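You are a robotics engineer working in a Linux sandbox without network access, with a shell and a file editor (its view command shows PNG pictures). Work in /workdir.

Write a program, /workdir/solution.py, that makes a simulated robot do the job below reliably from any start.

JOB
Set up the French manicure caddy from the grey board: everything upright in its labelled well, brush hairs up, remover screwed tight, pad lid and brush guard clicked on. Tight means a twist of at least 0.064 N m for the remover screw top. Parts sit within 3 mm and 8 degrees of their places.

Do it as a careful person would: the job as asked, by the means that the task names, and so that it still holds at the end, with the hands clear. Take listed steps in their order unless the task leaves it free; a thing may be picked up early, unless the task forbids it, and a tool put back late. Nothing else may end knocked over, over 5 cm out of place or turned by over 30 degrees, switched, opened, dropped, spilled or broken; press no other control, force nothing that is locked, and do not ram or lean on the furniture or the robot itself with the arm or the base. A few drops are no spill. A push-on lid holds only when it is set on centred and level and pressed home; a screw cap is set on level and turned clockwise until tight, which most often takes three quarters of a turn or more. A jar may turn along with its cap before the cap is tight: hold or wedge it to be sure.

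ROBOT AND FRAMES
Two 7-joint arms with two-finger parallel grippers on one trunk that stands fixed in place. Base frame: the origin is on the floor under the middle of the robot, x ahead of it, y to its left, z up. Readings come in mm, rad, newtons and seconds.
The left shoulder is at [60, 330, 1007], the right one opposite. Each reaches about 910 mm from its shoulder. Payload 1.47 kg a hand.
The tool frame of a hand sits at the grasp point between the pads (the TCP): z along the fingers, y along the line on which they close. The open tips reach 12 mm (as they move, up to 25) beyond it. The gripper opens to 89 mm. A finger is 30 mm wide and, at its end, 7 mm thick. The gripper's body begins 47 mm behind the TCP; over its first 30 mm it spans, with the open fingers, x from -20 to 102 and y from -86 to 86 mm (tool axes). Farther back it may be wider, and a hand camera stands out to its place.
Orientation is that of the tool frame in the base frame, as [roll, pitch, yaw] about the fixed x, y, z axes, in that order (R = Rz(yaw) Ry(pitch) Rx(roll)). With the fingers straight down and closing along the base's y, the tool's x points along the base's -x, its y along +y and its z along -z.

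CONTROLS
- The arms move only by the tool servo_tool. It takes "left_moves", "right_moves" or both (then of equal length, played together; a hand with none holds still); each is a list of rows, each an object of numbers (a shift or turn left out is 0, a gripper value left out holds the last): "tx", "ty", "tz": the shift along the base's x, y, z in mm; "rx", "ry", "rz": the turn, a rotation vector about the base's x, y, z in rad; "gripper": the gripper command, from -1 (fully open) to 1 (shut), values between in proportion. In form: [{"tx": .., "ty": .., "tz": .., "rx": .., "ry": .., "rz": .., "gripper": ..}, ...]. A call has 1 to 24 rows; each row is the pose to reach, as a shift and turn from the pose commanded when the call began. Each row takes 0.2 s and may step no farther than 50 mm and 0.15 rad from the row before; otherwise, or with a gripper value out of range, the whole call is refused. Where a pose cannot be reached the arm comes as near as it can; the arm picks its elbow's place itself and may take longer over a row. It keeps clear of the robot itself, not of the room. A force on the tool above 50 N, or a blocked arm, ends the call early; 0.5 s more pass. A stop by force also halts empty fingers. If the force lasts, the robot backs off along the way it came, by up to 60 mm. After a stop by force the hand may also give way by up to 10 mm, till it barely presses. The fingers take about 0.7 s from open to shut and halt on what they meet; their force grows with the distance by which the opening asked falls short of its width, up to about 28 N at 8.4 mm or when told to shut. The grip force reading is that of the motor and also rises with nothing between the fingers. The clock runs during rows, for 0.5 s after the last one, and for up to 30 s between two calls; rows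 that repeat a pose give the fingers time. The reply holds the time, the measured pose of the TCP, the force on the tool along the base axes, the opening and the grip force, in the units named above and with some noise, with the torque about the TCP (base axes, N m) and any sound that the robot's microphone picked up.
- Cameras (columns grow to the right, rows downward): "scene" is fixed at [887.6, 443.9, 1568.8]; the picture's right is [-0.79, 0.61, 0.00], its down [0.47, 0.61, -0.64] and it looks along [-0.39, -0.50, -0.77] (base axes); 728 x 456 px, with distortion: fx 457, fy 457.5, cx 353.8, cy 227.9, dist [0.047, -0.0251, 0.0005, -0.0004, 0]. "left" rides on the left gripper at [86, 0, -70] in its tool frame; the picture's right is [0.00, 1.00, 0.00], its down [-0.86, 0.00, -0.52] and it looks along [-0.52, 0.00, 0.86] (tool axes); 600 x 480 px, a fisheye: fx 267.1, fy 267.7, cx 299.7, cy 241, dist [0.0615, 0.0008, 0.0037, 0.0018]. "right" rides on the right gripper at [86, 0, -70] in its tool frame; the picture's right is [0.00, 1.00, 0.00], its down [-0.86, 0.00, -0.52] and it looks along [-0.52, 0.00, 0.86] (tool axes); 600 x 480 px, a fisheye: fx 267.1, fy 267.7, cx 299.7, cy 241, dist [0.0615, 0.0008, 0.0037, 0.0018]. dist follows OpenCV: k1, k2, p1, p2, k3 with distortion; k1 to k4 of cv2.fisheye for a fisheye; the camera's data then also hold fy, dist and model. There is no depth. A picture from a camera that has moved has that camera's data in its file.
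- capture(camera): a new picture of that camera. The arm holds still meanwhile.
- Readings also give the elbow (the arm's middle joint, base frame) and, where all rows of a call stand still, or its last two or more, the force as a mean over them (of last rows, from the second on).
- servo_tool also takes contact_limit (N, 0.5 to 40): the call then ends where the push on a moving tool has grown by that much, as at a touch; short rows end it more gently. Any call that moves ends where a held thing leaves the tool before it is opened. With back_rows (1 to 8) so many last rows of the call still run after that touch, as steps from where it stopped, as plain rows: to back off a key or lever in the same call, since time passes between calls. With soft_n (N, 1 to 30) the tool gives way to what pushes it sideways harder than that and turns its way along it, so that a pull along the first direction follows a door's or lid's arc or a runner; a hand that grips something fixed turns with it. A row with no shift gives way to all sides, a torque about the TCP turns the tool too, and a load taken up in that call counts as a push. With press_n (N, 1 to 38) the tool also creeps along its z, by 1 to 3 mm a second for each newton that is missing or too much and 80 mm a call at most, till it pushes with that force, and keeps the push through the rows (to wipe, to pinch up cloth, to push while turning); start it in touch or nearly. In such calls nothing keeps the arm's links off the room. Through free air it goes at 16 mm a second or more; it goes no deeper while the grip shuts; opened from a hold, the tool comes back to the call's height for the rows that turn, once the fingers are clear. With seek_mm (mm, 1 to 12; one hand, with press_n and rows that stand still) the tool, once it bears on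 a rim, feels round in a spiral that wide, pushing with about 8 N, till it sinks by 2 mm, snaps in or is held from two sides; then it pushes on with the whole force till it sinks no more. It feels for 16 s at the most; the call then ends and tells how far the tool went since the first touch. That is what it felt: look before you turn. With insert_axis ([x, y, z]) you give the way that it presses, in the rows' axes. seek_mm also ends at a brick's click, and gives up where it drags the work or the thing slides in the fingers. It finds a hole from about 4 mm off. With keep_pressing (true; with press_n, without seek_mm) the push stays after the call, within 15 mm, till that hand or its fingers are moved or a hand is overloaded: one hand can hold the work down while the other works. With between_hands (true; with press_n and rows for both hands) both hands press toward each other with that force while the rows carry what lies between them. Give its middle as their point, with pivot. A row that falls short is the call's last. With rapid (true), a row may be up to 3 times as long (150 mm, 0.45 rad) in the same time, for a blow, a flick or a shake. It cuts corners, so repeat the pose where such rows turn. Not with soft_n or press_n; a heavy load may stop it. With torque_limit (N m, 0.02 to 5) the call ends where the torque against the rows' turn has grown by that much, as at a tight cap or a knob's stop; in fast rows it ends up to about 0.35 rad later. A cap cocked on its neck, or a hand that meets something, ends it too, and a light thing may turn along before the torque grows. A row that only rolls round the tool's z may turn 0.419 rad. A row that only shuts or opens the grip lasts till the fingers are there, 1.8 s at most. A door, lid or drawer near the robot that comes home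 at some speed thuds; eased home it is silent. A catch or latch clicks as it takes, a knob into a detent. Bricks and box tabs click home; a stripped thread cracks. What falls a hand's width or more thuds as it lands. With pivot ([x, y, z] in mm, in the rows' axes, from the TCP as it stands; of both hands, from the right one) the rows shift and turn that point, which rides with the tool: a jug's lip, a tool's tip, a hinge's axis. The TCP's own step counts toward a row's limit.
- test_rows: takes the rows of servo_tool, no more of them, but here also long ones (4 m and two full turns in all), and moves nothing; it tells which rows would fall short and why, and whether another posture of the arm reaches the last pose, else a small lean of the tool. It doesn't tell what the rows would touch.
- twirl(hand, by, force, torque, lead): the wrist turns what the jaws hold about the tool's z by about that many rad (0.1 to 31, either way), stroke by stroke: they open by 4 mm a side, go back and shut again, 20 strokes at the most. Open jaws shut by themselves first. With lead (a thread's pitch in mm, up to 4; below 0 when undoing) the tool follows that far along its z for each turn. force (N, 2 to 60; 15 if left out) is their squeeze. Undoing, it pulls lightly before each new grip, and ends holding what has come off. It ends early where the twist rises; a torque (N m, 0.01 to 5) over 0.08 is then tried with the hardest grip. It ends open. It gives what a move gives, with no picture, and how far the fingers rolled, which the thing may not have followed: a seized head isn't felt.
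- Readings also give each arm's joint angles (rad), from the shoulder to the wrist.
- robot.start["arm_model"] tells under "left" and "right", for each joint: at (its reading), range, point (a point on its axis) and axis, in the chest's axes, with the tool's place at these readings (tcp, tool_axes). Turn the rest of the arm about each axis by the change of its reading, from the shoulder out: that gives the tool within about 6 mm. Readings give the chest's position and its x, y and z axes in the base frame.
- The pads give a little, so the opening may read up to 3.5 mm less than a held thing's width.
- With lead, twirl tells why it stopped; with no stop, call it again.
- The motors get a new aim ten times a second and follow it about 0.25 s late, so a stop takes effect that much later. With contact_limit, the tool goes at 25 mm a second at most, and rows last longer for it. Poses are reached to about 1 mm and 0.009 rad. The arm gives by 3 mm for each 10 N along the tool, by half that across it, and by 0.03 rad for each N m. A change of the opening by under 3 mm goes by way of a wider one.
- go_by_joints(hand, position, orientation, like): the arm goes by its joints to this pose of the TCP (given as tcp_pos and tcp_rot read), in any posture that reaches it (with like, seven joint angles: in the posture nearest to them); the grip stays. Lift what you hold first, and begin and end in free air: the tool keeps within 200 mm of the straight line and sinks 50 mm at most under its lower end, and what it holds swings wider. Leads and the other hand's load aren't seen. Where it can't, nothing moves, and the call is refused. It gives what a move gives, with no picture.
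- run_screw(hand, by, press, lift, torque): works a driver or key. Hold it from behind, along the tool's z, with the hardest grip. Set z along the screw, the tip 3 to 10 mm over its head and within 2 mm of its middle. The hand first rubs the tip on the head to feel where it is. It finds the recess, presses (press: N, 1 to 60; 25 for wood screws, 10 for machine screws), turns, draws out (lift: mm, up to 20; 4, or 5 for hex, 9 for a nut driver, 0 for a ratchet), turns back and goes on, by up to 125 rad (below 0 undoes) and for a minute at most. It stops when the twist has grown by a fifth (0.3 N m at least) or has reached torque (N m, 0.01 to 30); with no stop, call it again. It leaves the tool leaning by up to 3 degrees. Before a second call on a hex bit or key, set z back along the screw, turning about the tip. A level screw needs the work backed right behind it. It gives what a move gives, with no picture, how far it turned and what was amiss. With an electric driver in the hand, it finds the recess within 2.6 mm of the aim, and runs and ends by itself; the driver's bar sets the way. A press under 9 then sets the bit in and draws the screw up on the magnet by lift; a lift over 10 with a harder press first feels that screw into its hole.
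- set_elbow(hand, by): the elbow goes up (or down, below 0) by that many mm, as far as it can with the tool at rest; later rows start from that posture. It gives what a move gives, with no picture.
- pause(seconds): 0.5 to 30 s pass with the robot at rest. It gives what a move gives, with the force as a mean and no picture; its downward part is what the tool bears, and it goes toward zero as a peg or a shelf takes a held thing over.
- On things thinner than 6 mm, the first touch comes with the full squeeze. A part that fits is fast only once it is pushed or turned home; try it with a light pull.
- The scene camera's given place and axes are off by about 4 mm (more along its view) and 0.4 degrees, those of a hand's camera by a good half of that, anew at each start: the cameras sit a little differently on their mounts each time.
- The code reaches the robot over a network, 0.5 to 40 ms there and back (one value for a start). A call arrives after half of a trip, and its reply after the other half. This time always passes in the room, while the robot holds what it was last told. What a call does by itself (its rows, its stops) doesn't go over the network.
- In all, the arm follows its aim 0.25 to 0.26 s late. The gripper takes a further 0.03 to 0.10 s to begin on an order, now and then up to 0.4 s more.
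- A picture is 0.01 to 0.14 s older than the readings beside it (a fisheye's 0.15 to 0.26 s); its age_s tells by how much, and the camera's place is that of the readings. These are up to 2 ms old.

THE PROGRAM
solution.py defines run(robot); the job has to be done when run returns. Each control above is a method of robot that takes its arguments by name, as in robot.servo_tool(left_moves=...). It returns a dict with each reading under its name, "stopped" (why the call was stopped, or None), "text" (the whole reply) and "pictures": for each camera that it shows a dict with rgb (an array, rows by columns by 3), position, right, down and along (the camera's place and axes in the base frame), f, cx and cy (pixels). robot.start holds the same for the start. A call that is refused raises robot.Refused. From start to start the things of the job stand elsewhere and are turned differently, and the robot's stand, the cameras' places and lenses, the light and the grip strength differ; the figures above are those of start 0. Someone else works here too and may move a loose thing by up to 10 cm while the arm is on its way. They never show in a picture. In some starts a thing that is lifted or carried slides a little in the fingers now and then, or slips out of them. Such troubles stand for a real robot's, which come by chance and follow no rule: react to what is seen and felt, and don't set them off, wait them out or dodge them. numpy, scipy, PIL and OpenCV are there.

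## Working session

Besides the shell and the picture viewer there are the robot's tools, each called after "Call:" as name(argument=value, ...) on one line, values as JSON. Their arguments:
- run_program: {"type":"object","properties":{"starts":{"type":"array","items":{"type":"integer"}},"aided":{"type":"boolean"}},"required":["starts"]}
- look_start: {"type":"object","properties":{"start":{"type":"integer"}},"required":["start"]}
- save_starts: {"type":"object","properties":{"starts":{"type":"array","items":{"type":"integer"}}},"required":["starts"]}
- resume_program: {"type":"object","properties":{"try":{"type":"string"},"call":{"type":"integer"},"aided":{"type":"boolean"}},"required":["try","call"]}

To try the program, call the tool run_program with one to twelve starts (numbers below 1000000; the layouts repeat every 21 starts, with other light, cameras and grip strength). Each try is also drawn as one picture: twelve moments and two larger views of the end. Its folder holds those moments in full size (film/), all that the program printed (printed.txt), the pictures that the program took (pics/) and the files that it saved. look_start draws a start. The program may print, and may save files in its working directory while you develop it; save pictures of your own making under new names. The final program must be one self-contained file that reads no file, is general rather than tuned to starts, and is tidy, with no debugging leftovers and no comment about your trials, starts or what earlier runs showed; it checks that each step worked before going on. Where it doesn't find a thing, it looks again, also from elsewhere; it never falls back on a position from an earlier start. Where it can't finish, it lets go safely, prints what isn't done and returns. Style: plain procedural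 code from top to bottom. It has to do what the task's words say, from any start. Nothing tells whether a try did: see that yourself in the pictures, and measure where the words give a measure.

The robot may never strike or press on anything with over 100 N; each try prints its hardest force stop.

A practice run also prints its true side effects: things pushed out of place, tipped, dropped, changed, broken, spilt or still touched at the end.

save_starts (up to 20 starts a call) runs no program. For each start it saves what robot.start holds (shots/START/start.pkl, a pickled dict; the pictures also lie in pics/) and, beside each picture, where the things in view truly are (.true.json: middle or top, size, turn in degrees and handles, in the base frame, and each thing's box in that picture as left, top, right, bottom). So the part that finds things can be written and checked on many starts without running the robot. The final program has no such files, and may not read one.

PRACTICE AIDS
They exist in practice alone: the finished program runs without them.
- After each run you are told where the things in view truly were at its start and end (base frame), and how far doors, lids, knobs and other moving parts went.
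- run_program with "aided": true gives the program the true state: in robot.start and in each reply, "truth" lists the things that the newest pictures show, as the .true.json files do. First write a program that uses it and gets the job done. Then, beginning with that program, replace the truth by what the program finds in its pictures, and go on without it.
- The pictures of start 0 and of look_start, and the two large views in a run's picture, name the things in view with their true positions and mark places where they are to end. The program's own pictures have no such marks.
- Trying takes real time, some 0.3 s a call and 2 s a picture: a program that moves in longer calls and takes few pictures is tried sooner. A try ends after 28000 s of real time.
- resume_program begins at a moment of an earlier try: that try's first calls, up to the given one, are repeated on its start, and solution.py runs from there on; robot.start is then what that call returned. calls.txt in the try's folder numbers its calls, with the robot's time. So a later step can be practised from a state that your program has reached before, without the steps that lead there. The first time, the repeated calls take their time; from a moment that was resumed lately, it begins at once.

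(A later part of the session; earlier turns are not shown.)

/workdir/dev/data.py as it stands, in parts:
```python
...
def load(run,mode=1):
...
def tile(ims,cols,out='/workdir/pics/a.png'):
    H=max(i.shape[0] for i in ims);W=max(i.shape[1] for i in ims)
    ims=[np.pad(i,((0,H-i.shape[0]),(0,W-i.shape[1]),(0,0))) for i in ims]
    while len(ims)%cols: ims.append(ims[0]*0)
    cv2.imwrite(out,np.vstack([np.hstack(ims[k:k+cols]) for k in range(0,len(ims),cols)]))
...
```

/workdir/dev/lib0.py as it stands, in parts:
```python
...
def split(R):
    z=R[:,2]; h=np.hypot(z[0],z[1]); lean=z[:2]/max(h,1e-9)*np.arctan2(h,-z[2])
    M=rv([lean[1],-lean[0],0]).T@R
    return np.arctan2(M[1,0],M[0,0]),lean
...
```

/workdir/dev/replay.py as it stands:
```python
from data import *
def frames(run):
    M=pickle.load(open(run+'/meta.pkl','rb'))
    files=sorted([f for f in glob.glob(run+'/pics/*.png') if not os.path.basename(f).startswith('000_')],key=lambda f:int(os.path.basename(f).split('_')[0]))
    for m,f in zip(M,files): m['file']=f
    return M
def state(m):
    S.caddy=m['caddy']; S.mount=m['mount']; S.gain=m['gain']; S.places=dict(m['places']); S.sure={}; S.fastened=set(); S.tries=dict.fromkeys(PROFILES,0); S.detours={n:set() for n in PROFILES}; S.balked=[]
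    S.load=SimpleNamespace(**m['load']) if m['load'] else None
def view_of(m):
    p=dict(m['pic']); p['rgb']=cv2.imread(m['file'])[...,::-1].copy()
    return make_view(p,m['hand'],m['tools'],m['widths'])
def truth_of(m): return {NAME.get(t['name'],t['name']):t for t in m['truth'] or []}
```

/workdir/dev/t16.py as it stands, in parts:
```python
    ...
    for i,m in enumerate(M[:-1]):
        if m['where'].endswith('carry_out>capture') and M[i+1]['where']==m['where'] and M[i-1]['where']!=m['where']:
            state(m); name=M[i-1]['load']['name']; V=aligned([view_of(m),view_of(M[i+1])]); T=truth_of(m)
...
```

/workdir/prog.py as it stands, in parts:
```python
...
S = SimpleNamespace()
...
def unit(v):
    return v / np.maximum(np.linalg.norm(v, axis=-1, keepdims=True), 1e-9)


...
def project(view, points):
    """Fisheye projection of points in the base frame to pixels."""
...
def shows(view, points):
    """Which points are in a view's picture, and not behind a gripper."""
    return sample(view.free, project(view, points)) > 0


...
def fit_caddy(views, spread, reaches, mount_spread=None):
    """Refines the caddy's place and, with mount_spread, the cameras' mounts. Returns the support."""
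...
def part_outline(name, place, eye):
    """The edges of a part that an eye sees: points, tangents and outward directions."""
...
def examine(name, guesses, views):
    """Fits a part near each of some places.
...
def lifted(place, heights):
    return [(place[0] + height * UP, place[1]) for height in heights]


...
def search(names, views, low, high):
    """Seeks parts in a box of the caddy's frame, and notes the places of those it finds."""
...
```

```bash
cd /workdir && sed -n 399,560p runs/018_start76/log.txt | sed 's/ q \[.*//; s/carry_out>//' | cut -c1-260 | grep -v "seek>" | head -130
```

```text
    next_plan brush left home cost 2.6 pitch 60 w25 pick [469.71 236.92 797.59  -1.57  -0.     0.53] put [555.24  30.57 857.    -0.35   0.98  -0.36] cpu 49
brush: left hand, to its place
#322 t499 l pick_up>travel n10 p[470.6, 235.9, 920.1] F[0.1, -0.1, 0.0] Mz-0.02 w24.9  
#323 t500 l pick_up>look n1 p[470.7, 235.9, 920.0] F[0.3, 0.1, 0.0] Mz-0.02 w24.9  
#324 capture left pick_up>look>capture
    examine brush 0.89 moved [-0.6 -0.1 -1. ] tilt 0.8
    examine screw top 1.02 moved [-0.1 -0.1  0.1] tilt 0.8
#325 t502 l pick_up>travel n9 p[469.6, 237.9, 917.3] F[0.3, 0.1, 0.4] Mz-0.02 w24.9  
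#326 t503 l pick_up>look n1 p[469.7, 237.8, 917.4] F[-1.1, -0.6, -0.9] Mz-0.02 w24.9  
#327 capture left pick_up>look>capture
    examine brush 0.87 moved [-0.3 -0.1 -1.1] tilt 0.5
    examine brush 0.88 moved [-0.4 -0.2 -0.9] tilt 0.7
#328 t505 l pick_up>move n4 p[470.7, 237.2, 844.7] F[-0.6, -0.3, 0.6] Mz0.00 w24.9  
#329 t507 l pick_up>creep>move n7 p[468.3, 236.0, 819.3] F[0.0, 0.0, -0.3] Mz-0.01 w24.9 {'contact_limit': 5} 
#330 t508 l pick_up>creep>move n6 p[468.5, 237.3, 797.9] F[0.2, -0.4, 1.0] Mz0.03 w24.9 {'contact_limit': 5} 
#331 t510 l pick_up>set_opening n1 p[468.7, 237.3, 798.0] F[0.7, 0.3, -0.5] Mz-0.09 w7.3  
    in_hand [-64.4   -0.    57.33] [ 0.87 -0.   -0.5 ]
#332 t511 l put_home>carry_over>move n3 p[468.7, 237.6, 809.4] F[0.7, 0.1, -0.1] Mz-0.02 w7.3  
#333 t516 l put_home>carry_over>travel n22 p[554.2, 33.4, 904.5] F[-0.5, -1.4, 0.0] Mz-0.01 w7.3  
#335 t521 r put_home>carry_over>watch>travel n22 p[482.0, -164.8, 931.8] F[-0.3, 0.1, 0.1] Mz0.00 w19.7  
#336 t523 r put_home>carry_over>watch>travel n5 p[517.6, -104.8, 934.4] F[0.5, -0.1, -0.8] Mz0.02 w19.7  
#337 t524 r put_home>carry_over>watch>move n5 p[517.8, -106.0, 851.2] F[-0.4, -1.1, -0.1] Mz0.00 w19.7  
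    watch True [ 518.13 -105.27  851.29    2.09    0.87    0.5 ]
#338 t526 l put_home>fit_in>move n1 p[555.9, 33.2, 897.8] F[-0.7, 0.5, -0.4] Mz0.01 w7.3 {'contact_limit': 5} 
#339 t527 l put_home>fit_in n1 p[555.8, 33.1, 897.8] F[0.0, 0.1, -0.4] Mz0.00 w7.3  
#340 capture left put_home>fit_in>measure_hold>joint_views>capture
#341 capture right put_home>fit_in>measure_hold>joint_views>capture
    examine brush 0.88 moved [-0.1  1.8  0. ] tilt 0.8
    measure_hold ['left', 'right'] [-64.74  -1.61  56.68] [ 0.87  0.01 -0.5 ] caddy [597.15  50.04 796.55  -0.  ]
#342 t528 l put_home>fit_in>lower>creep>move n2 p[554.9, 30.6, 890.6] F[-0.4, 0.0, 0.1] Mz-0.01 w7.3 {'contact_limit': 5} 
#343 t529 l put_home>fit_in>lower>creep>move n2 p[554.8, 29.2, 884.8] F[-0.1, 0.1, -0.7] Mz0.00 w7.3 {'contact_limit': 5} 
#344 t530 l put_home>fit_in>lower>creep>move n8 p[555.6, 28.7, 880.6] F[-0.2, 0.2, 1.6] Mz-0.02 w7.3 {'contact_limit': 5} stopped in row 3 (left hand): TOUCH
    lower off [ 0.43 -1.88 23.67]
#345 t532 l put_home>fit_in>move n3 p[556.1, 31.5, 897.1] F[0.5, 0.4, 0.9] Mz-0.02 w7.3 {'contact_limit': 5} 
#346 t532 l put_home>fit_in n1 p[556.1, 31.3, 897.2] F[0.2, 0.1, -0.4] Mz0.00 w7.3  
#347 capture left put_home>fit_in>measure_hold>joint_views>capture
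#348 capture right put_home>fit_in>measure_hold>joint_views>capture
    examine brush 0.78 moved [-0.7  1.2  2.9] tilt 0.8
    measure_hold ['left', 'right'] [-62.77  -2.45  54.31] [ 0.87  0.02 -0.49] caddy [596.92  50.01 796.62  -0.  ]
#349 t534 l put_home>fit_in>lower>creep>move n3 p[555.4, 30.3, 886.5] F[0.5, -0.5, -0.9] Mz-0.05 w7.3 {'contact_limit': 5} 
#350 t535 l put_home>fit_in>lower>creep>move n2 p[555.5, 30.3, 881.1] F[-0.9, 0.9, -0.4] Mz0.01 w7.3 {'contact_limit': 5} 
#351 t536 l put_home>fit_in>lower>creep>move n8 p[555.6, 29.7, 880.4] F[0.7, -0.1, 0.5] Mz-0.01 w7.3 {'contact_limit': 5} stopped in row 3 (left hand): TOUCH
    lower off [ 0.64 -0.22 26.43]
#352 t553 l put_home>fit_in n2 p[553.8, 26.9, 878.3] F[1.3, -0.1, 4.6] Mz0.04 w7.3 {'press_n': 5, 'seek_mm': 3, 'insert_axis': [0, 0, -1]} the left tool went since the first touch: [-1.5, -1.9, -2.1]
#353 t554 l put_home>fit_in>creep>move n7 p[552.8, 27.2, 877.6] F[0.0, 0.1, 1.1] Mz0.03 w7.3 {'contact_limit': 5} stopped in row 3 (left hand): TOUCH
#354 t556 l put_home>fit_in>move n3 p[552.4, 30.4, 894.4] F[0.5, -0.6, 0.8] Mz0.00 w7.3 {'contact_limit': 5} 
#355 t556 l put_home>fit_in n1 p[552.3, 30.3, 894.0] F[-0.5, -0.4, -0.4] Mz0.01 w7.3  
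#356 capture left put_home>fit_in>measure_hold>joint_views>capture
#357 capture right put_home>fit_in>measure_hold>joint_views>capture
    examine brush 0.76 moved [-0.7  1.1 -0.6] tilt 1.4
    measure_hold ['left', 'right'] [-63.78  -3.3   53.73] [ 0.88  0.03 -0.47] caddy [596.92  49.91 796.65  -0.  ]
#358 t558 l put_home>fit_in>lower>creep>move n2 p[554.1, 29.9, 886.5] F[0.3, 0.1, -0.6] Mz0.01 w7.3 {'contact_limit': 5} 
#359 t559 l put_home>fit_in>lower>creep>move n2 p[554.4, 31.3, 881.8] F[0.4, 0.2, 0.3] Mz-0.04 w7.3 {'contact_limit': 5} 
#360 t560 l put_home>fit_in>lower>creep>move n8 p[554.9, 30.4, 877.0] F[-0.6, 0.3, 1.2] Mz-0.01 w7.3 {'contact_limit': 5} stopped in row 4 (left hand): TOUCH
    lower off [ 0.79 -0.43 22.8 ]
#361 t578 l put_home>fit_in n2 p[553.6, 28.6, 875.6] F[2.5, 1.7, 4.2] Mz0.00 w7.3 {'press_n': 5, 'seek_mm': 3, 'insert_axis': [0, 0, -1]} the left tool went since the first touch: [-1.4, -1.3, -1.7]
#362 t579 l put_home>fit_in>creep>move n7 p[552.9, 27.8, 874.9] F[0.3, 0.8, -0.2] Mz-0.04 w7.3 {'contact_limit': 5} stopped in row 3 (left hand): TOUCH
the brush did not go in
#363 t584 r recover>free_hand>park>travel n22 p[385.6, -326.7, 977.4] F[-0.7, 0.7, -0.3] Mz0.03 w19.7  
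#364 t586 r recover>free_hand>park>travel n8 p[330.4, -419.6, 1028.9] F[-0.2, 0.7, 0.1] Mz-0.03 w19.7  
#365 t591 l recover>free_hand>travel n22 p[472.7, 225.8, 834.5] F[-0.1, 0.0, 0.5] Mz0.02 w7.3  
#366 t592 l recover>free_hand>travel n1 p[468.2, 236.5, 834.9] F[-0.2, 0.3, 0.1] Mz-0.01 w7.3  
#367 t594 l recover>free_hand>move n18 p[467.9, 236.3, 801.8] F[0.5, 0.7, 1.3] Mz0.02 w7.3 {'contact_limit': 4} stopped in row 10 (left hand): TOUCH
#368 t595 l recover>free_hand>let_go>set_opening n1 p[467.8, 236.4, 801.7] F[-0.3, -0.5, -0.7] Mz0.03 w25.2  
#369 t596 l recover>free_hand>let_go>move n3 p[467.5, 235.0, 820.7] F[-0.1, 0.0, -0.3] Mz-0.01 w25.2  
#370 t597 l recover>free_hand>let_go>move n2 p[467.8, 234.7, 855.1] F[-0.9, -0.2, 0.5] Mz-0.02 w25.2  
#371 t602 l recover>park>travel n22 p[328.2, 417.4, 1029.7] F[0.3, -0.2, 0.0] Mz0.03 w25.2  
    examine brush 0.07 moved [ 0.6 -0.6 -0.1] tilt 2.9
    seen_home brush False
    search brush 0.63 [471. 240. 781.] [ 0.01 -1.   -0.01] TRUE #389 [471. 240. 781.] tilt 90
    next_plan brush left home cost 3.5 pitch 60 w25 pick [471.09 231.47 798.17  -1.56  -0.     0.54] put [554.82  30.81 857.51  -0.35   0.98  -0.36] cpu 60
brush: left hand, to its place
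#394 t632 l pick_up>travel n10 p[472.1, 231.3, 923.4] F[-0.3, 0.0, -0.6] Mz-0.01 w25.1  
#395 t633 l pick_up>look n1 p[472.1, 231.2, 923.2] F[0.0, -0.8, -0.7] Mz0.00 w25.1  
#396 capture left pick_up>look>capture
    examine screw top 1.05 moved [ 0.  -0.3  0.2] tilt 0.7
    examine brush 0.91 moved [-0.7 -0.3 -2. ] tilt 1.2
#397 t636 l pick_up>travel n9 p[471.5, 231.1, 916.7] F[0.2, -0.1, 0.2] Mz-0.03 w25.1  
#398 t637 l pick_up>look n1 p[471.3, 231.2, 916.7] F[-0.4, 0.2, 0.3] Mz0.01 w25.1  
#399 capture left pick_up>look>capture
    examine brush 0.85 moved [ 0.1 -0.1 -2.5] tilt 1.1
    examine brush 0.87 moved [-0.6 -0.3 -2.1] tilt 1.1
#400 t638 l pick_up>move n4 p[470.6, 231.7, 843.0] F[0.2, 0.0, 0.5] Mz-0.01 w25.1  
#401 t640 l pick_up>creep>move n6 p[470.5, 230.7, 820.2] F[-0.7, 0.3, -0.1] Mz-0.01 w25.1 {'contact_limit': 5} 
#402 t642 l pick_up>creep>move n6 p[469.9, 232.6, 796.7] F[0.8, 0.2, 0.5] Mz0.00 w25.1 {'contact_limit': 5} 
#403 t643 l pick_up>set_opening n1 p[470.1, 232.5, 797.6] F[0.0, 0.1, 0.5] Mz0.02 w7.1  
    in_hand [-64.47   0.    56.19] [ 0.87 -0.   -0.5 ]
#404 t644 l put_home>carry_over>move n3 p[469.8, 232.4, 808.5] F[-0.2, -0.4, 0.0] Mz-0.01 w7.1  
#405 t649 l put_home>carry_over>travel n22 p[557.2, 29.8, 902.3] F[0.4, 0.5, -0.4] Mz0.00 w7.1  
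#407 t654 r put_home>carry_over>watch>travel n22 p[483.3, -163.9, 918.7] F[0.6, -0.3, -0.1] Mz0.01 w19.7  
#408 t656 r put_home>carry_over>watch>travel n5 p[519.5, -105.0, 920.7] F[-0.3, 0.9, -0.1] Mz-0.03 w19.7  
#409 t657 r put_home>carry_over>watch>move n4 p[519.4, -103.6, 851.3] F[0.2, -1.3, -1.0] Mz0.00 w19.7  
    watch True [ 517.7  -105.03  851.8     2.09    0.87    0.5 ]
#410 t658 l put_home>fit_in>move n1 p[556.0, 31.1, 896.4] F[-0.8, -0.2, 0.7] Mz0.00 w7.1 {'contact_limit': 5} 
#411 t659 l put_home>fit_in n1 p[556.1, 31.2, 896.1] F[0.9, 0.3, 0.0] Mz-0.01 w7.1  
#412 capture left put_home>fit_in>measure_hold>joint_views>capture
#413 capture right put_home>fit_in>measure_hold>joint_views>capture
    examine brush 0.81 moved [-1.3  0.8  0.8] tilt 0.7
    measure_hold ['left', 'right'] [-64.49  -0.32  54.44] [ 0.87  0.   -0.48] caddy [596.95  49.86 796.62  -0.  ]
#414 t661 l put_home>fit_in>lower>creep>move n2 p[555.6, 31.1, 887.9] F[-0.3, -0.5, 0.1] Mz0.01 w7.1 {'contact_limit': 5} 
#415 t662 l put_home>fit_in>lower>creep>move n2 p[555.0, 32.2, 882.0] F[0.3, -0.7, 0.0] Mz0.01 w7.1 {'contact_limit': 5} 
#416 t664 l put_home>fit_in>lower>creep>move n8 p[555.6, 29.9, 855.6] F[0.5, 1.3, 0.7] Mz-0.02 w7.1 {'contact_limit': 5} stopped in row 8 (left hand): TOUCH
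    lower off [ 0.47 -0.73  0.27]
#417 t665 l let_go>set_opening n1 p[554.9, 29.1, 855.9] F[-0.3, 0.1, 0.0] Mz0.00 w24.9  
#418 t666 l let_go>move n3 p[554.7, 29.4, 875.1] F[0.1, 0.6, -0.5] Mz-0.02 w24.9  
#419 t667 l let_go>move n2 p[555.1, 30.7, 909.5] F[0.1, 0.7, 0.0] Mz0.01 w24.9  
#420 t668 l check_result n1 p[555.1, 30.4, 909.5] F[0.7, 0.9, -0.6] Mz-0.03 w24.9  
#421 capture left check_result>joint_views>capture
#422 capture right check_result>joint_views>capture
    examine brush 0.97 moved [-0.4 -0.4 -0.3] tilt 0.2
    seen_home brush True
    examine brush 0.97 moved [-0.4 -0.4 -0.3] tilt 0.2
#423 t674 r park>travel n22 p[386.9, -325.5, 977.5] F[0.3, 0.6, 0.1] Mz-0.03 w19.7  
#424 t676 r park>travel n8 p[329.8, -418.7, 1030.7] F[0.2, 0.6, -0.5] Mz-0.01 w19.7  
#425 t678 l park>move n6 p[553.4, 29.4, 1031.3] F[-0.5, 0.6, 0.1] Mz-0.01 w24.9  
#426 t681 l park n0 p[329.1, 419.8, 1029.8] F[-0.4, 0.0, 0.4] Mz-0.03 w24.9 {'hand': 'left', 'position': [330.0, 420.0, 1030.0], 'like': [-0.23, -0.677, -0.072, 2.44, -0.042, 1.381, 0.019], 'orientation': [3.141592653589793, 0.0, 0.30000000000000004]} 
    next_plan screw top left home cost 0.0 pitch 0 w44 pick [439.37 103.89 796.01  -0.52  -0.     0.01] put [571.86 149.35 894.13  -0.35  -0.     0.  ] cpu 63
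screw top: left hand, to its place
#428 t685 l pick_up>travel n15 p[439.7, 104.0, 910.4] F[0.1, -0.6, 0.3] Mz-0.04 w43.8  
#429 t686 l pick_up>look n1 p[439.5, 104.5, 910.0] F[-0.3, 0.1, 0.5] Mz-0.03 w43.8  
#430 capture left pick_up>look>capture
    examine screw top 1.07 moved [ 0.2 -0.1 -0.5] tilt 0.9
#431 t689 l pick_up>travel n9 p[439.9, 103.9, 910.9] F[0.1, -0.2, 0.3] Mz0.02 w43.8  
#432 t689 l pick_up>look n1 p[439.7, 104.1, 910.7] F[0.1, 0.0, -0.5] Mz0.00 w43.8  
#433 capture left pick_up>look>capture
    examine screw top 1.05 moved [-0.1 -0.3 -0.3] tilt 0.4
    examine screw top 1.05 moved [ 0.1 -0.3 -0.3] tilt 0.6
#434 t691 l pick_up>move n4 p[439.0, 103.1, 841.8] F[-0.6, 0.6, -0.3] Mz0.01 w43.8  
#435 t693 l pick_up>creep>move n6 p[440.0, 104.4, 817.3] F[0.0, -0.7, 0.8] Mz-0.02 w43.8 {'contact_limit': 5} 
#436 t694 l pick_up>creep>move n6 p[438.5, 102.8, 796.0] F[-0.1, 0.4, 0.1] Mz0.01 w43.8 {'contact_limit': 5} 
```

```bash
cd /workdir && cat > dev/t30.py <<'E'
import glob,re
for f in sorted(glob.glob('runs/01[4-9]_*/log.txt')):
    L=open(f).read().split('\n'); cur=None; out=[]
    for l in L:
        m=re.match(r'(.*): (left|right) hand, to',l)
        if m: cur=m.group(1); 
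        if m and cur=='brush': out.append('| '+m.group(2)[0])
        if 'next_plan brush ' in l and 'guard' not in l: out.append(re.search(r'pitch -?\d+',l).group(0))
        if cur=='brush':
            if 'measure_hold' in l and l.startswith('    '):
                v=re.findall(r'\[([^\]]*)\]',l); p=list(map(float,v[1].split())); a=list(map(float,v[2].split()))
                out.append('(%d y%.1f ay%.2f)'%(len(v[0].split()),p[1],a[1]))
            if l.startswith('    lower off'): out.append(re.sub(r'\s+',' ',l[14:]))
    print(f[5:16],' '.join(out))
E
python3 dev/t30.py
```

```text
014_start0/ 
015_start52 pitch 60 | l (2 y-1.0 ay0.00) [-0.06 0.1 0.22]
015_start53 pitch 60 | r (2 y-0.4 ay0.00) [0.2 0.4 0.86]
015_start54 pitch 80 | l (2 y-1.0 ay0.01) [ 0.65 0.06 24.22] (2 y-1.1 ay0.01) [-0.04 0.79 22.52]
015_start55 pitch 60 | l (2 y-0.1 ay0.00) [ 0.93 -0.29 0.75]
015_start56 pitch 60 | r (2 y0.3 ay-0.00) [ 0.77 -0.34 0.17]
015_start57 pitch 60 | r (2 y0.1 ay0.00) [0.52 0.39 0.55]
015_start58 pitch 60 | l (2 y-0.9 ay0.01) [ 0.91 -0.17 0.13]
015_start59 pitch 60 | l (2 y-1.4 ay0.01) [-0.21 -0.66 23.32] (2 y-2.6 ay0.03) [ 1.07 0.68 22.5 ]
016_start60 pitch 60 | l (2 y-1.2 ay0.01) [ 1.01 -0.3 -0.01]
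016_start61 pitch 60 | l (2 y-0.2 ay0.00) [-0.48 -0.35 1.03]
016_start62 pitch 60 | l (2 y-0.8 ay0.01) [0.48 0.14 0.26]
016_start64 pitch 60 | l (2 y-1.5 ay0.01) [0.4 0.28 0.01]
016_start69 pitch 80 | l (2 y-1.2 ay0.01) [ 0.58 -0.12 0.63]
016_start70 pitch 60 | l (2 y-0.9 ay0.00) [-0.13 -0.87 23.84] (2 y-1.4 ay0.01) [0.47 0.51 0.29]
016_start71 pitch 60 | l (2 y-0.1 ay0.00) [ 0.43 -0.24 0.18]
016_start72 pitch 60 | l (2 y-1.2 ay0.01) [0.12 0.52 0.18]
017_start63 pitch 70 | l pitch 80 | l (2 y-0.2 ay0.00) [ 0.89 -0.25 0.89]
017_start65 pitch 60 | l pitch 80 | l (2 y-1.1 ay0.01) [0.51 0.94 0.06]
017_start66 pitch 80 | l pitch 70 | r (2 y0.0 ay-0.00) [ 0.35 0.29 24.36] (2 y0.0 ay-0.00) [ 0.04 0.16 24.25] (2 y0.0 ay-0.00) [-0.15 -0.2 23.6 ] pitch 80 | l (2 y-1.0 ay0.01) [0.52 0.78 0.51]
017_start67 pitch 60 | l pitch 80 | l (2 y-0.7 ay0.01) [0.91 0.74 0.48]
017_start68 pitch 60 | l pitch 105 | l (2 y0.5 ay-0.00) [-8.59 2.83 1.13] pitch 80 | l (1 y0.7 ay-0.01) [-0.42 -0.05 25.27] (1 y0.7 ay-0.00) [1.17 1.19 0.87]
017_start73 pitch 60 | l
018_start74 pitch 60 | r (2 y0.0 ay-0.00) [1.11 0.01 0.69]
018_start75 pitch 80 | l (2 y-1.4 ay0.02) [ 0.84 0.18 23.39] (2 y-1.8 ay0.02) [ 0.08 0.04 24.28]
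018_start76 pitch 60 | l (2 y-1.6 ay0.01) [ 0.43 -1.88 23.67] (2 y-2.5 ay0.02) [ 0.64 -0.22 26.43] (2 y-3.3 ay0.03) [ 0.79 -0.43 22.8 ] pitch 60 | l (2 y-0.3 ay0.00) [ 0.47 -0.73 0.27]
018_start77 pitch 60 | l (2 y-1.4 ay0.01) [ 1.42 -0.2 0.75]
018_start78 pitch 60 | l (2 y-0.8 ay0.01) [0.81 0.06 0.59]
018_start79 pitch 60 | l (2 y-0.5 ay0.00) [ 1.37 -0.37 0.1 ]
018_start80 pitch 60 | l (2 y0.3 ay-0.00) [0.87 0.29 1.15]
018_start81 pitch 60 | r (2 y0.0 ay-0.00) [0.95 1.02 1. ]
```

```bash
cd /workdir && cat > dev/t31.py <<'E'
from replay import *
for run in sorted(glob.glob('/workdir/runs/01[5-8]_*')):
    if not os.path.exists(run+'/meta.pkl'): continue
    M=frames(run)
    for k,m in enumerate(M):
        if 'measure_hold' in m['where'] and m['load']['name']=='brush' and m['hand']==m['load']['hand']:
            T={}
            for mm in M[k:k+2]: T.update(truth_of(mm))
            t=T.get('brush'); 
            if not t: continue
            p,R=m['tools'][m['hand']]
            print(run[-11:],m['n'],m['hand'][0],t['centre'],t.get('tilt'),(np.array(t['centre'])-p)@R, T['caddy block']['centre'] if 'caddy block' in T else '',m['caddy'])
print(t)
E
OMP_NUM_THREADS=1 python3 dev/t31.py
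```

```text
015_start52 317 l [472.0, 76.0, 887.0] 1 [-0.26 -0.57 18.24] [497.0, 100.0, 781.0] [497.09  99.55 796.12  -0.  ]
015_start53 327 r [620.0, -126.0, 887.0] 1 [ 0.08 -0.19 19.32] [647.0, -100.0, 781.0] [ 647.08 -100.28  796.6    -0.  ]
015_start54 329 l [620.0, -26.0, 887.0] 1 [-0.42  0.41 12.37] [647.0, 0.0, 781.0] [646.98  -0.51 795.94  -0.  ]
015_start54 336 l [621.0, -26.0, 888.0] 1 [-0.31  0.27 13.1 ] [647.0, 0.0, 781.0] [646.91  -0.39 796.23  -0.  ]
015_start55 321 l [571.0, 25.0, 888.0] 1 [ 0.29  0.15 18.77] [597.0, 50.0, 781.0] [596.84  49.82 795.97   0.  ]
015_start56 319 r [621.0, -75.0, 888.0] 0 [ 1.12  0.   19.11] [647.0, -50.0, 781.0] [647.14 -50.15 796.05   0.  ]
015_start57 327 r [570.0, 24.0, 888.0] 0 [ 0.02  0.24 18.53] [597.0, 50.0, 781.0] [597.13  50.01 795.91  -0.  ]
015_start58 328 l [520.0, 25.0, 889.0] 0 [ 0.69 -0.51 18.49] [547.0, 50.0, 781.0] [546.96  49.88 796.2    0.  ]
015_start59 532 l [621.0, 25.0, 888.0] 0 [ 0.41 -0.37 17.92] [647.0, 50.0, 781.0] [647.22  49.77 796.13   0.  ]
015_start59 539 l [619.0, 23.0, 889.0] 2 [ 0.88  0.65 17.66] [647.0, 50.0, 781.0] [646.87  49.53 796.38  -0.  ]
016_start60 401 l [520.0, -125.0, 888.0] 0 [ 1.03  0.37 18.45] [547.0, -100.0, 781.0] [ 547.05 -100.3   795.41    0.  ]
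016_start61 336 l [471.0, -27.0, 888.0] 1 [ 0.73  0.17 19.06] [497.0, 0.0, 781.0] [497.09  -0.59 795.98  -0.  ]
016_start62 333 l [571.0, 75.0, 888.0] 0 [ 0.9  -0.02 21.63] [597.0, 100.0, 781.0] [597.03 100.1  796.04   0.  ]
016_start64 323 l [522.0, 75.0, 888.0] 0 [-0.08 -0.23 18.65] [547.0, 100.0, 781.0] [547.16  99.7  796.52  -0.  ]
016_start69 346 l [570.0, -25.0, 888.0] 1 [ 0.64  0.42 19.32] [597.0, 0.0, 781.0] [596.94  -0.15 796.35   0.  ]
016_start70 338 l [622.0, 76.0, 889.0] 1 [ 0.65 -0.65 19.4 ] [647.0, 100.0, 781.0] [646.88 100.02 796.21   0.  ]
016_start70 345 l [621.0, 74.0, 889.0] 2 [ 0.93 -0.4  19.08] [647.0, 100.0, 781.0] [646.98 100.02 796.08   0.  ]
016_start71 339 l [471.0, 75.0, 887.0] 1 [ 1.01 -0.33 19.61] [497.0, 100.0, 781.0] [496.86  99.87 796.38  -0.  ]
016_start72 357 l [520.0, 25.0, 888.0] 0 [ 0.64  0.25 18.63] [547.0, 50.0, 781.0] [546.85  49.52 795.99   0.  ]
017_start63 633 l [620.0, -124.0, 886.0] 1 [-1.93 -0.29 18.46] [647.0, -100.0, 781.0] [ 646.65 -100.38  795.78   -0.  ]
017_start65 741 l [520.0, 25.0, 887.0] 1 [ 0.33 -0.16 23.73] [547.0, 50.0, 781.0] [546.94  49.76 796.02  -0.  ]
017_start66 1739 r [522.0, -70.0, 889.0] 11 [ 2.85 -0.3  18.68] [547.0, -50.0, 781.0] [546.42 -49.97 796.44  -0.  ]
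017_start66 1746 r [524.0, -70.0, 887.0] 9 [ 3.43  0.41 19.44] [547.0, -50.0, 781.0] [546.63 -50.07 796.11  -0.  ]
017_start66 1755 r [523.0, -71.0, 889.0] 8 [ 4.28 -0.37 18.27] [547.0, -50.0, 781.0] [546.68 -49.92 796.07  -0.  ]
017_start66 1808 l [520.0, -75.0, 874.0] 1 [-14.03  -0.14  26.34] [547.0, -50.0, 781.0] [546.7  -49.99 796.02  -0.  ]
017_start67 643 l [671.0, 75.0, 887.0] 0 [ 0.48 -0.17 22.77] [697.0, 100.0, 781.0] [696.84  99.84 795.7   -0.  ]
017_start68 847 l [663.0, 310.0, 793.0] 89 [-1.94  0.35 22.03]  [696.82  50.02 796.07  -0.  ]
017_start68 883 l [670.0, 24.0, 886.0] 1 [-1.66 -0.28 25.09] [697.0, 50.0, 781.0] [697.09  49.63 795.95  -0.  ]
017_start68 889 l [671.0, 25.0, 848.0] 0 [-47.83   0.26  33.39] [697.0, 50.0, 781.0] [696.42  50.01 796.26  -0.  ]
018_start74 366 r [623.0, -126.0, 888.0] 0 [-0.17  0.49 21.56] [647.0, -100.0, 781.0] [ 647.1  -100.11  796.53   -0.  ]
018_start75 332 l [623.0, -25.0, 891.0] 1 [ 1.23  0.21 13.84] [647.0, 0.0, 781.0] [647.2   -0.41 796.19  -0.  ]
018_start75 339 l [622.0, -24.0, 888.0] 1 [ 0.94 -0.45 14.69] [647.0, 0.0, 781.0] [647.02  -0.35 796.39   0.  ]
018_start76 340 l [571.0, 28.0, 889.0] 1 [ 0.42 -0.42 18.28] [597.0, 50.0, 781.0] [597.3   49.71 796.14  -0.  ]
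018_start76 347 l [572.0, 26.0, 889.0] 2 [ 1.25 -0.56 18.61] [597.0, 50.0, 781.0] [597.15  50.04 796.55  -0.  ]
018_start76 356 l [569.0, 24.0, 888.0] 3 [ 3.68  0.08 18.47] [597.0, 50.0, 781.0] [596.92  50.01 796.62  -0.  ]
018_start76 412 l [572.0, 26.0, 888.0] 1 [ 1.22 -0.51 18.54] [597.0, 50.0, 781.0] [596.92  49.91 796.65  -0.  ]
018_start77 329 l [621.0, -76.0, 888.0] 1 [ 0.61  0.2  18.82] [647.0, -50.0, 781.0] [646.94 -50.17 795.68  -0.  ]
018_start78 328 l [570.0, 26.0, 890.0] 1 [ 1.92  0.24 17.19] [597.0, 50.0, 781.0] [597.06  49.37 795.54  -0.  ]
018_start79 343 l [521.0, 26.0, 888.0] 1 [ 0.66 -0.32 18.71] [547.0, 50.0, 781.0] [547.34  49.78 795.92  -0.  ]
018_start80 357 l [622.0, 23.0, 888.0] 1 [ 0.03 -0.32 19.58] [647.0, 50.0, 781.0] [647.02  49.56 795.7   -0.  ]
018_start81 331 r [521.0, -124.0, 888.0] 0 [-0.3  -0.48 16.85] [547.0, -100.0, 781.0] [ 546.98 -100.42  796.28    0.  ]
{'name': 'filbert brush', 'centre': [521.0, -124.0, 888.0], 'size': [10.0, 10.0, 153.0], 'yaw': -3.0, 'tilt': 0, 'foot_top_z': [811.0, 964.0]}
```

```bash
cd /workdir && cat > dev/t32.py <<'E'
from replay import *
import prog
def crop(v,places,around,size=130,z=5):
    c=project(v,around); x0,y0=np.int32(c-size/2)
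    M=np.array([[z,0,-x0*z+(z-1)/2],[0,z,-y0*z+(z-1)/2]],float)
    im=cv2.warpAffine(v.image[...,::-1].copy(),M,(size*z,size*z),flags=cv2.INTER_CUBIC)
    im=np.uint8(255*(im/255.)**0.6)
    for pl,col in places:
        pts=part_outline('brush',pl,v.eye)[0]; pts=pts[shows(v,pts)]
        for q in project(v,pts): cv2.circle(im,tuple(np.int32((M@np.r_[q,1])+0.5).tolist()),1,col,-1)
    return im
ims=[]
for run,n in (('018_start76',340),('015_start59',532),('018_start75',332)):
    M=frames('/workdir/runs/'+run); k=[m['n'] for m in M].index(n); m=M[k]; state(m)
    V=[view_of(M[k]),view_of(M[k+1])]
    fit_caddy(V, np.array([1, 1, 0.5, 0.003]), (3, 2)); caddy=S.caddy
    for view in V:
        fit_caddy([view], np.array([0.5, 0.5, 0.3, 0.0001]), (2,)); print('shift',(S.caddy-caddy)[:3])
        view.eye, S.caddy = view.eye - (S.caddy - caddy)[:3], caddy
    p,R=m['tools'][m['hand']]; nominal=(p+R@S.load.hold[0],R@S.load.hold[1]); S.places['brush']=nominal
    pl,merit=examine('brush',lifted(nominal,(0,-5,-10,-15,5,10)),V)
    print(run,(pl[0]-p)@R,pl[1]@R,S.load.hold,merit, 'sight in tool',unit(V[1].eye-pl[0])@R)
    P=[(nominal,(0,255,0)),(pl,(0,0,255))]
    ims+= [crop(V[0],P,pl[0]+130*pl[1]),crop(V[1],P,pl[0]+30*pl[1]),crop(V[1],P,pl[0]+120*pl[1])]
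tile(ims,3,'/tmp/a.png')
E
OMP_NUM_THREADS=1 python3 dev/t32.py
```

```text
shift [ 0.04 -0.06 -0.04]
shift [-0.12  0.04  0.08]
018_start76 [-64.74  -1.61  56.68] [ 0.87  0.01 -0.5 ] (array([-64.4 ,  -0.  ,  57.33]), array([ 0.87, -0.  , -0.5 ])) 0.8751356903458086 sight in tool [ 0.07  0.71 -0.7 ]
shift [-0.05  0.15 -0.12]
shift [ 0.02 -0.06  0.07]
015_start59 [-65.93  -1.4   56.26] [ 0.87  0.01 -0.5 ] (array([-65.13,   0.  ,  56.95]), array([ 0.87, -0.  , -0.5 ])) 0.862898355687824 sight in tool [ 0.42  0.73 -0.54]
shift [0.09 0.55 0.05]
shift [-0.07 -0.24  0.14]
018_start75 [-74.13  -1.41  26.82] [ 0.99  0.02 -0.16] (array([-74.2 ,   0.  ,  27.68]), array([ 0.98,  0.  , -0.17])) 0.7171468029166899 sight in tool [ 0.55  0.74 -0.38]
```

View /tmp/a.png

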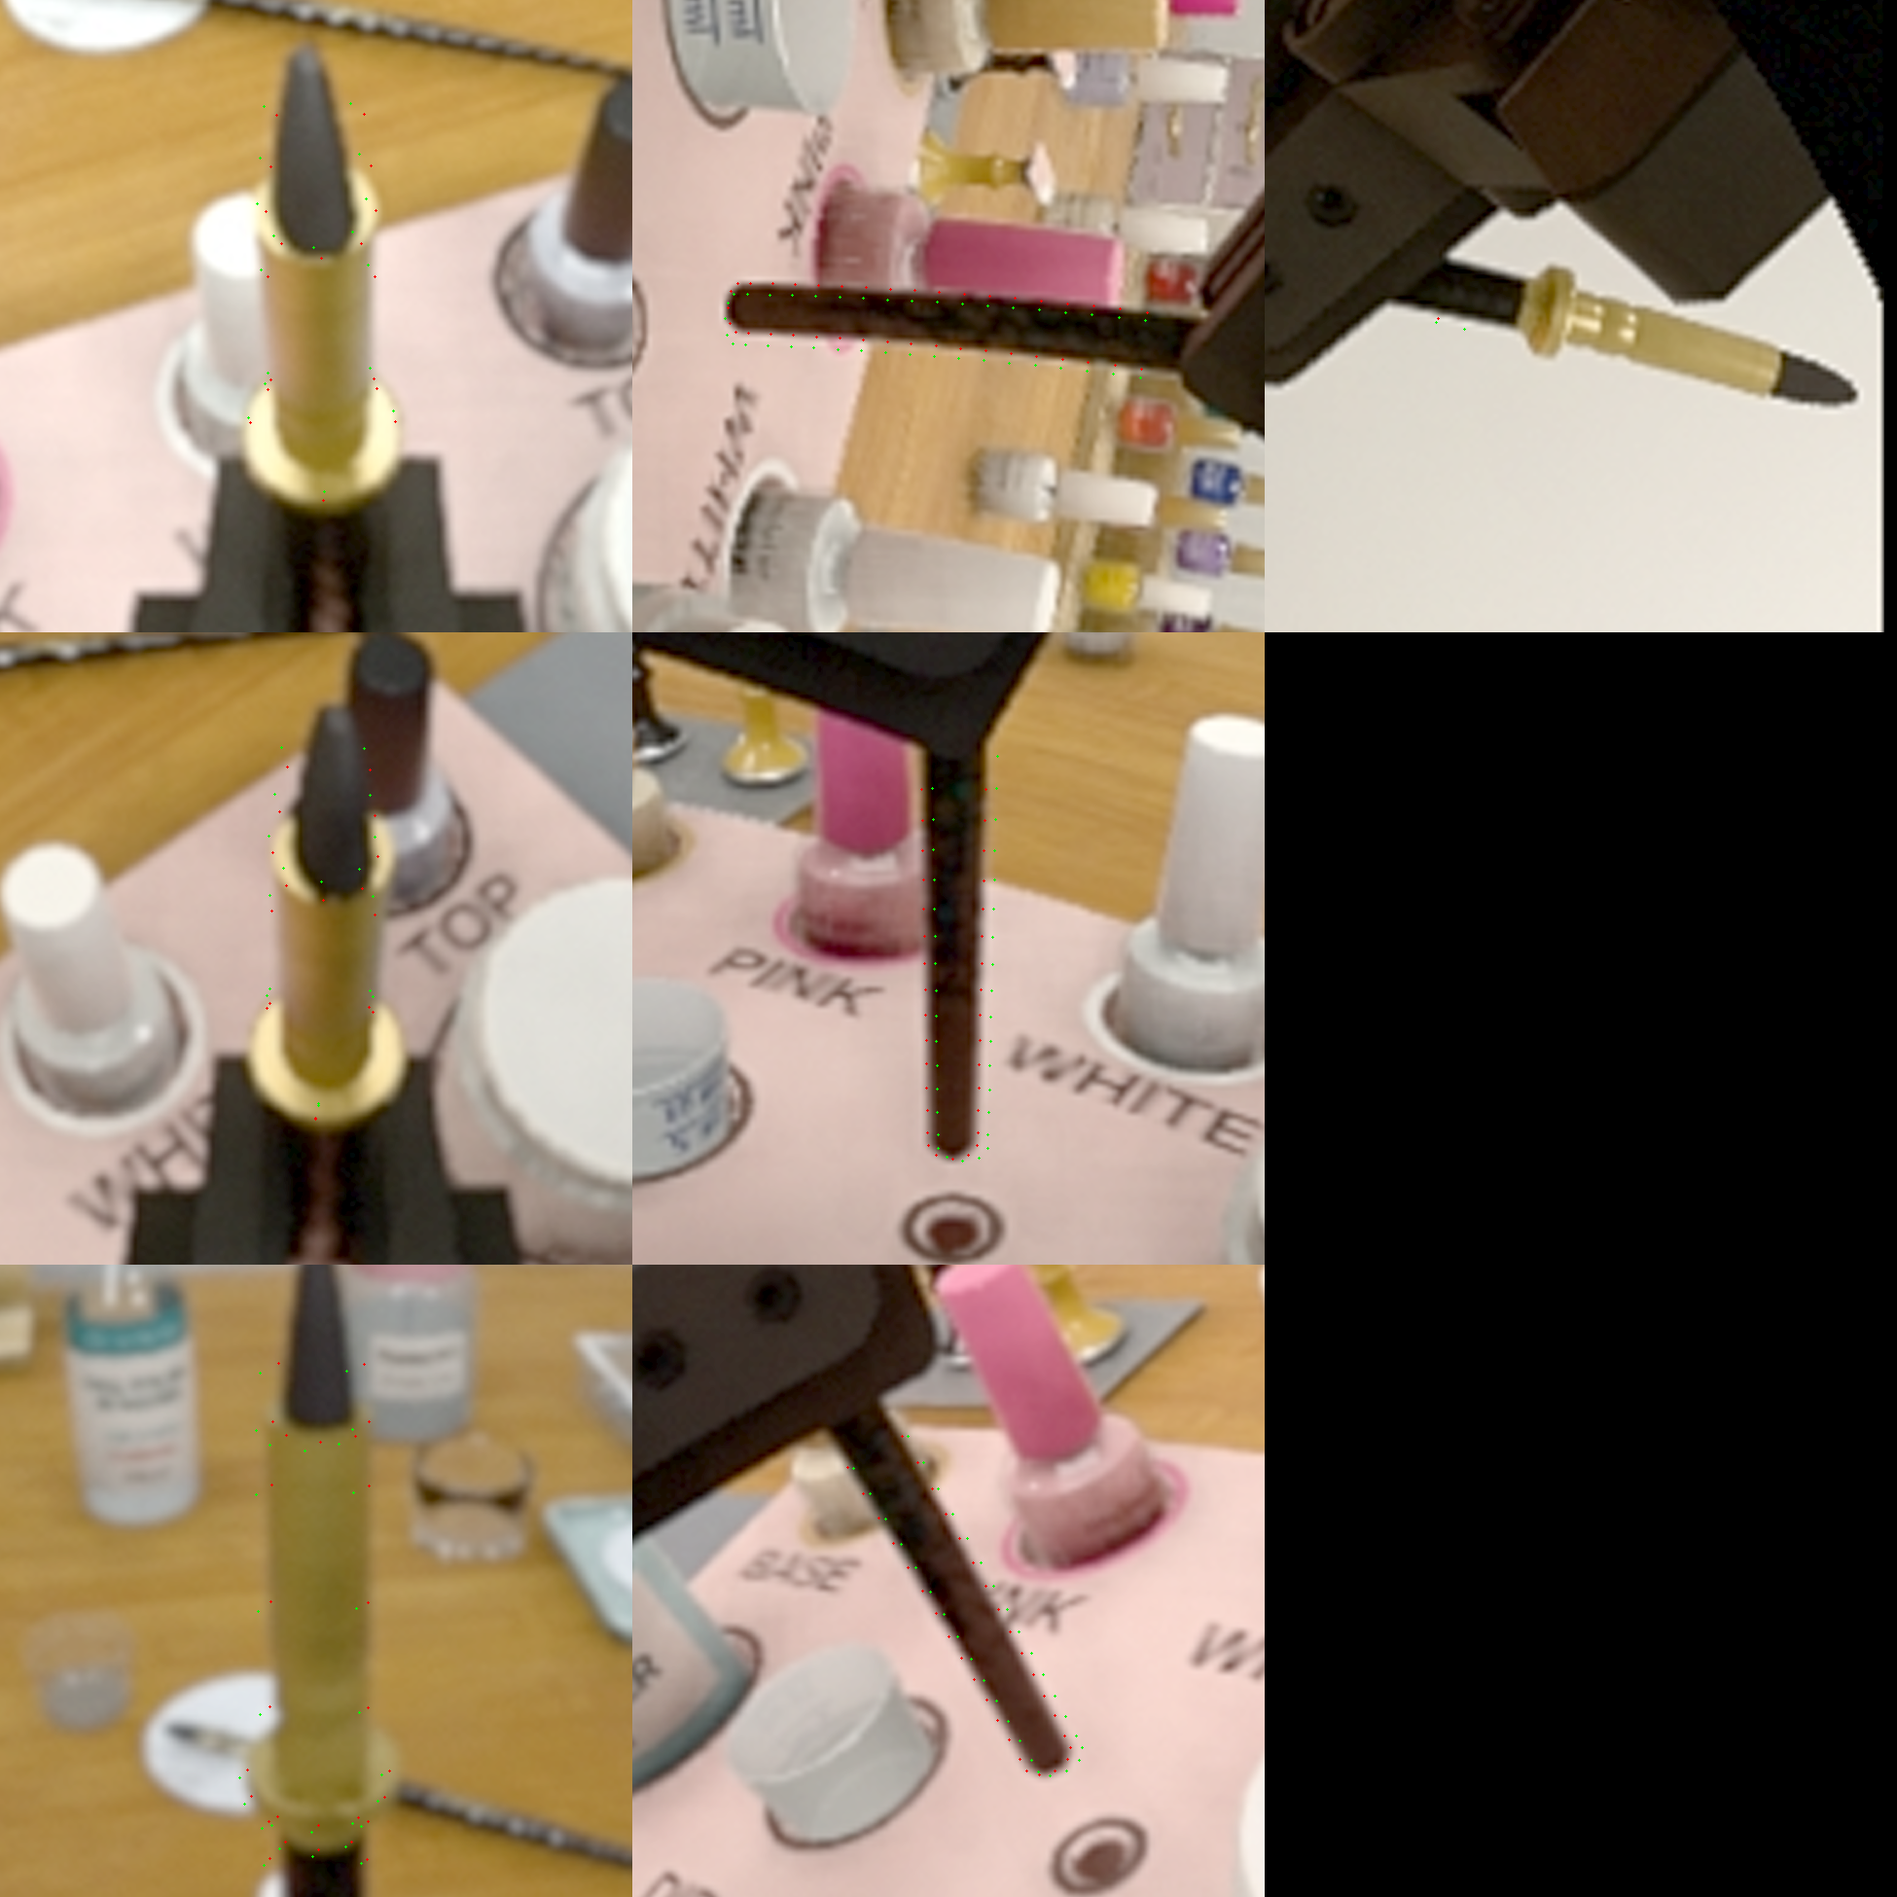

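```bash
cd /workdir && cat > dev/t33.py <<'E'
import glob,re,collections,numpy as np
np.set_printoptions(suppress=True,precision=2,linewidth=200)
D=collections.defaultdict(list); A=collections.defaultdict(list)
for f in sorted(glob.glob('runs/01[5-8]_*/log.txt')):
    cur=None
    for l in open(f):
        m=re.match(r'(.*): (left|right) hand, to (.*)',l)
        if m: cur=m.group(1); hand=m.group(2); home='its' in m.group(3); k=0
        if l.startswith('    measure_hold') and home:
            v=re.findall(r'\[([^\]]*)\]',l); p=list(map(float,v[1].split())); a=list(map(float,v[2].split()))
            if k==0: D[cur,hand].append((p[1],a[1]))
            k+=1
            A[cur].append(k)
for key in sorted(D):
    d=np.array(D[key]); print(key,len(d),'y mean %.2f sd %.2f max %.1f'%(d[:,0].mean(),d[:,0].std(),abs(d[:,0]).max()),'ay sd %.3f max %.2f'%(d[:,1].std(),abs(d[:,1]).max()))
for n in A: print(n,np.bincount(A[n])[1:])
E
python3 dev/t33.py; ls src; grep -n "def fit_part\|def measure_hold\|^PROFILES" src/*.py
```

```text
('base coat', 'left') 29 y mean -0.07 sd 0.43 max 0.9 ay sd 0.011 max 0.02
('base coat', 'right') 1 y mean -0.82 sd 0.00 max 0.8 ay sd 0.000 max 0.02
('brush', 'left') 25 y mean -0.78 sd 0.57 max 1.6 ay sd 0.006 max 0.02
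('brush', 'right') 6 y mean 0.02 sd 0.22 max 0.4 ay sd 0.000 max 0.00
('brush guard', 'left') 9 y mean 0.32 sd 0.20 max 0.6 ay sd 0.007 max 0.02
('brush guard', 'right') 15 y mean 0.13 sd 0.39 max 0.7 ay sd 0.010 max 0.03
('dip cup', 'left') 14 y mean -0.04 sd 0.24 max 0.6 ay sd 0.008 max 0.02
('dip cup', 'right') 14 y mean -0.06 sd 0.38 max 1.0 ay sd 0.011 max 0.03
('pad lid', 'left') 6 y mean 0.10 sd 0.17 max 0.4 ay sd 0.008 max 0.01
('pad lid', 'right') 30 y mean 0.19 sd 0.22 max 0.5 ay sd 0.012 max 0.02
('pad tub', 'left') 2 y mean -0.61 sd 0.48 max 1.1 ay sd 0.005 max 0.02
('pad tub', 'right') 27 y mean 0.13 sd 0.32 max 1.2 ay sd 0.008 max 0.02
('pink polish', 'left') 25 y mean -0.10 sd 0.51 max 1.1 ay sd 0.011 max 0.03
('pink polish', 'right') 5 y mean 0.19 sd 0.49 max 0.8 ay sd 0.014 max 0.02
('remover', 'left') 13 y mean -0.14 sd 0.44 max 1.6 ay sd 0.006 max 0.02
('remover', 'right') 18 y mean 0.21 sd 0.37 max 1.0 ay sd 0.008 max 0.02
('screw top', 'left') 24 y mean 0.07 sd 0.17 max 0.5 ay sd 0.005 max 0.01
('screw top', 'right') 9 y mean 0.11 sd 0.18 max 0.4 ay sd 0.006 max 0.01
('top coat', 'left') 22 y mean -0.02 sd 0.56 max 1.5 ay sd 0.015 max 0.03
('top coat', 'right') 8 y mean 0.50 sd 0.33 max 1.0 ay sd 0.010 max 0.03
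('white polish', 'left') 22 y mean 0.21 sd 0.63 max 1.5 ay sd 0.015 max 0.03
('white polish', 'right') 8 y mean -0.50 sd 0.55 max 1.4 ay sd 0.010 max 0.03
base coat [30]
pink polish [30]
white polish [30  1]
top coat [30]
remover [31  1  1]
dip cup [28]
pad tub [29]
brush [31  7  2]
screw top [33  5  5]
pad lid [36  8  7]
brush guard [24  2]
10_base.py
20_view.py
30_caddy.py
40_parts.py
50_find.py
60_move.py
70_plan.py
80_look.py
90_job.py
src/10_base.py:91:PROFILES = {
src/40_parts.py:91:def fit_part(name, place, views, shift=5.0, tilt=0.2, reaches=(4, 3, 2, 2)):
src/90_job.py:73:def measure_hold(hands):
```

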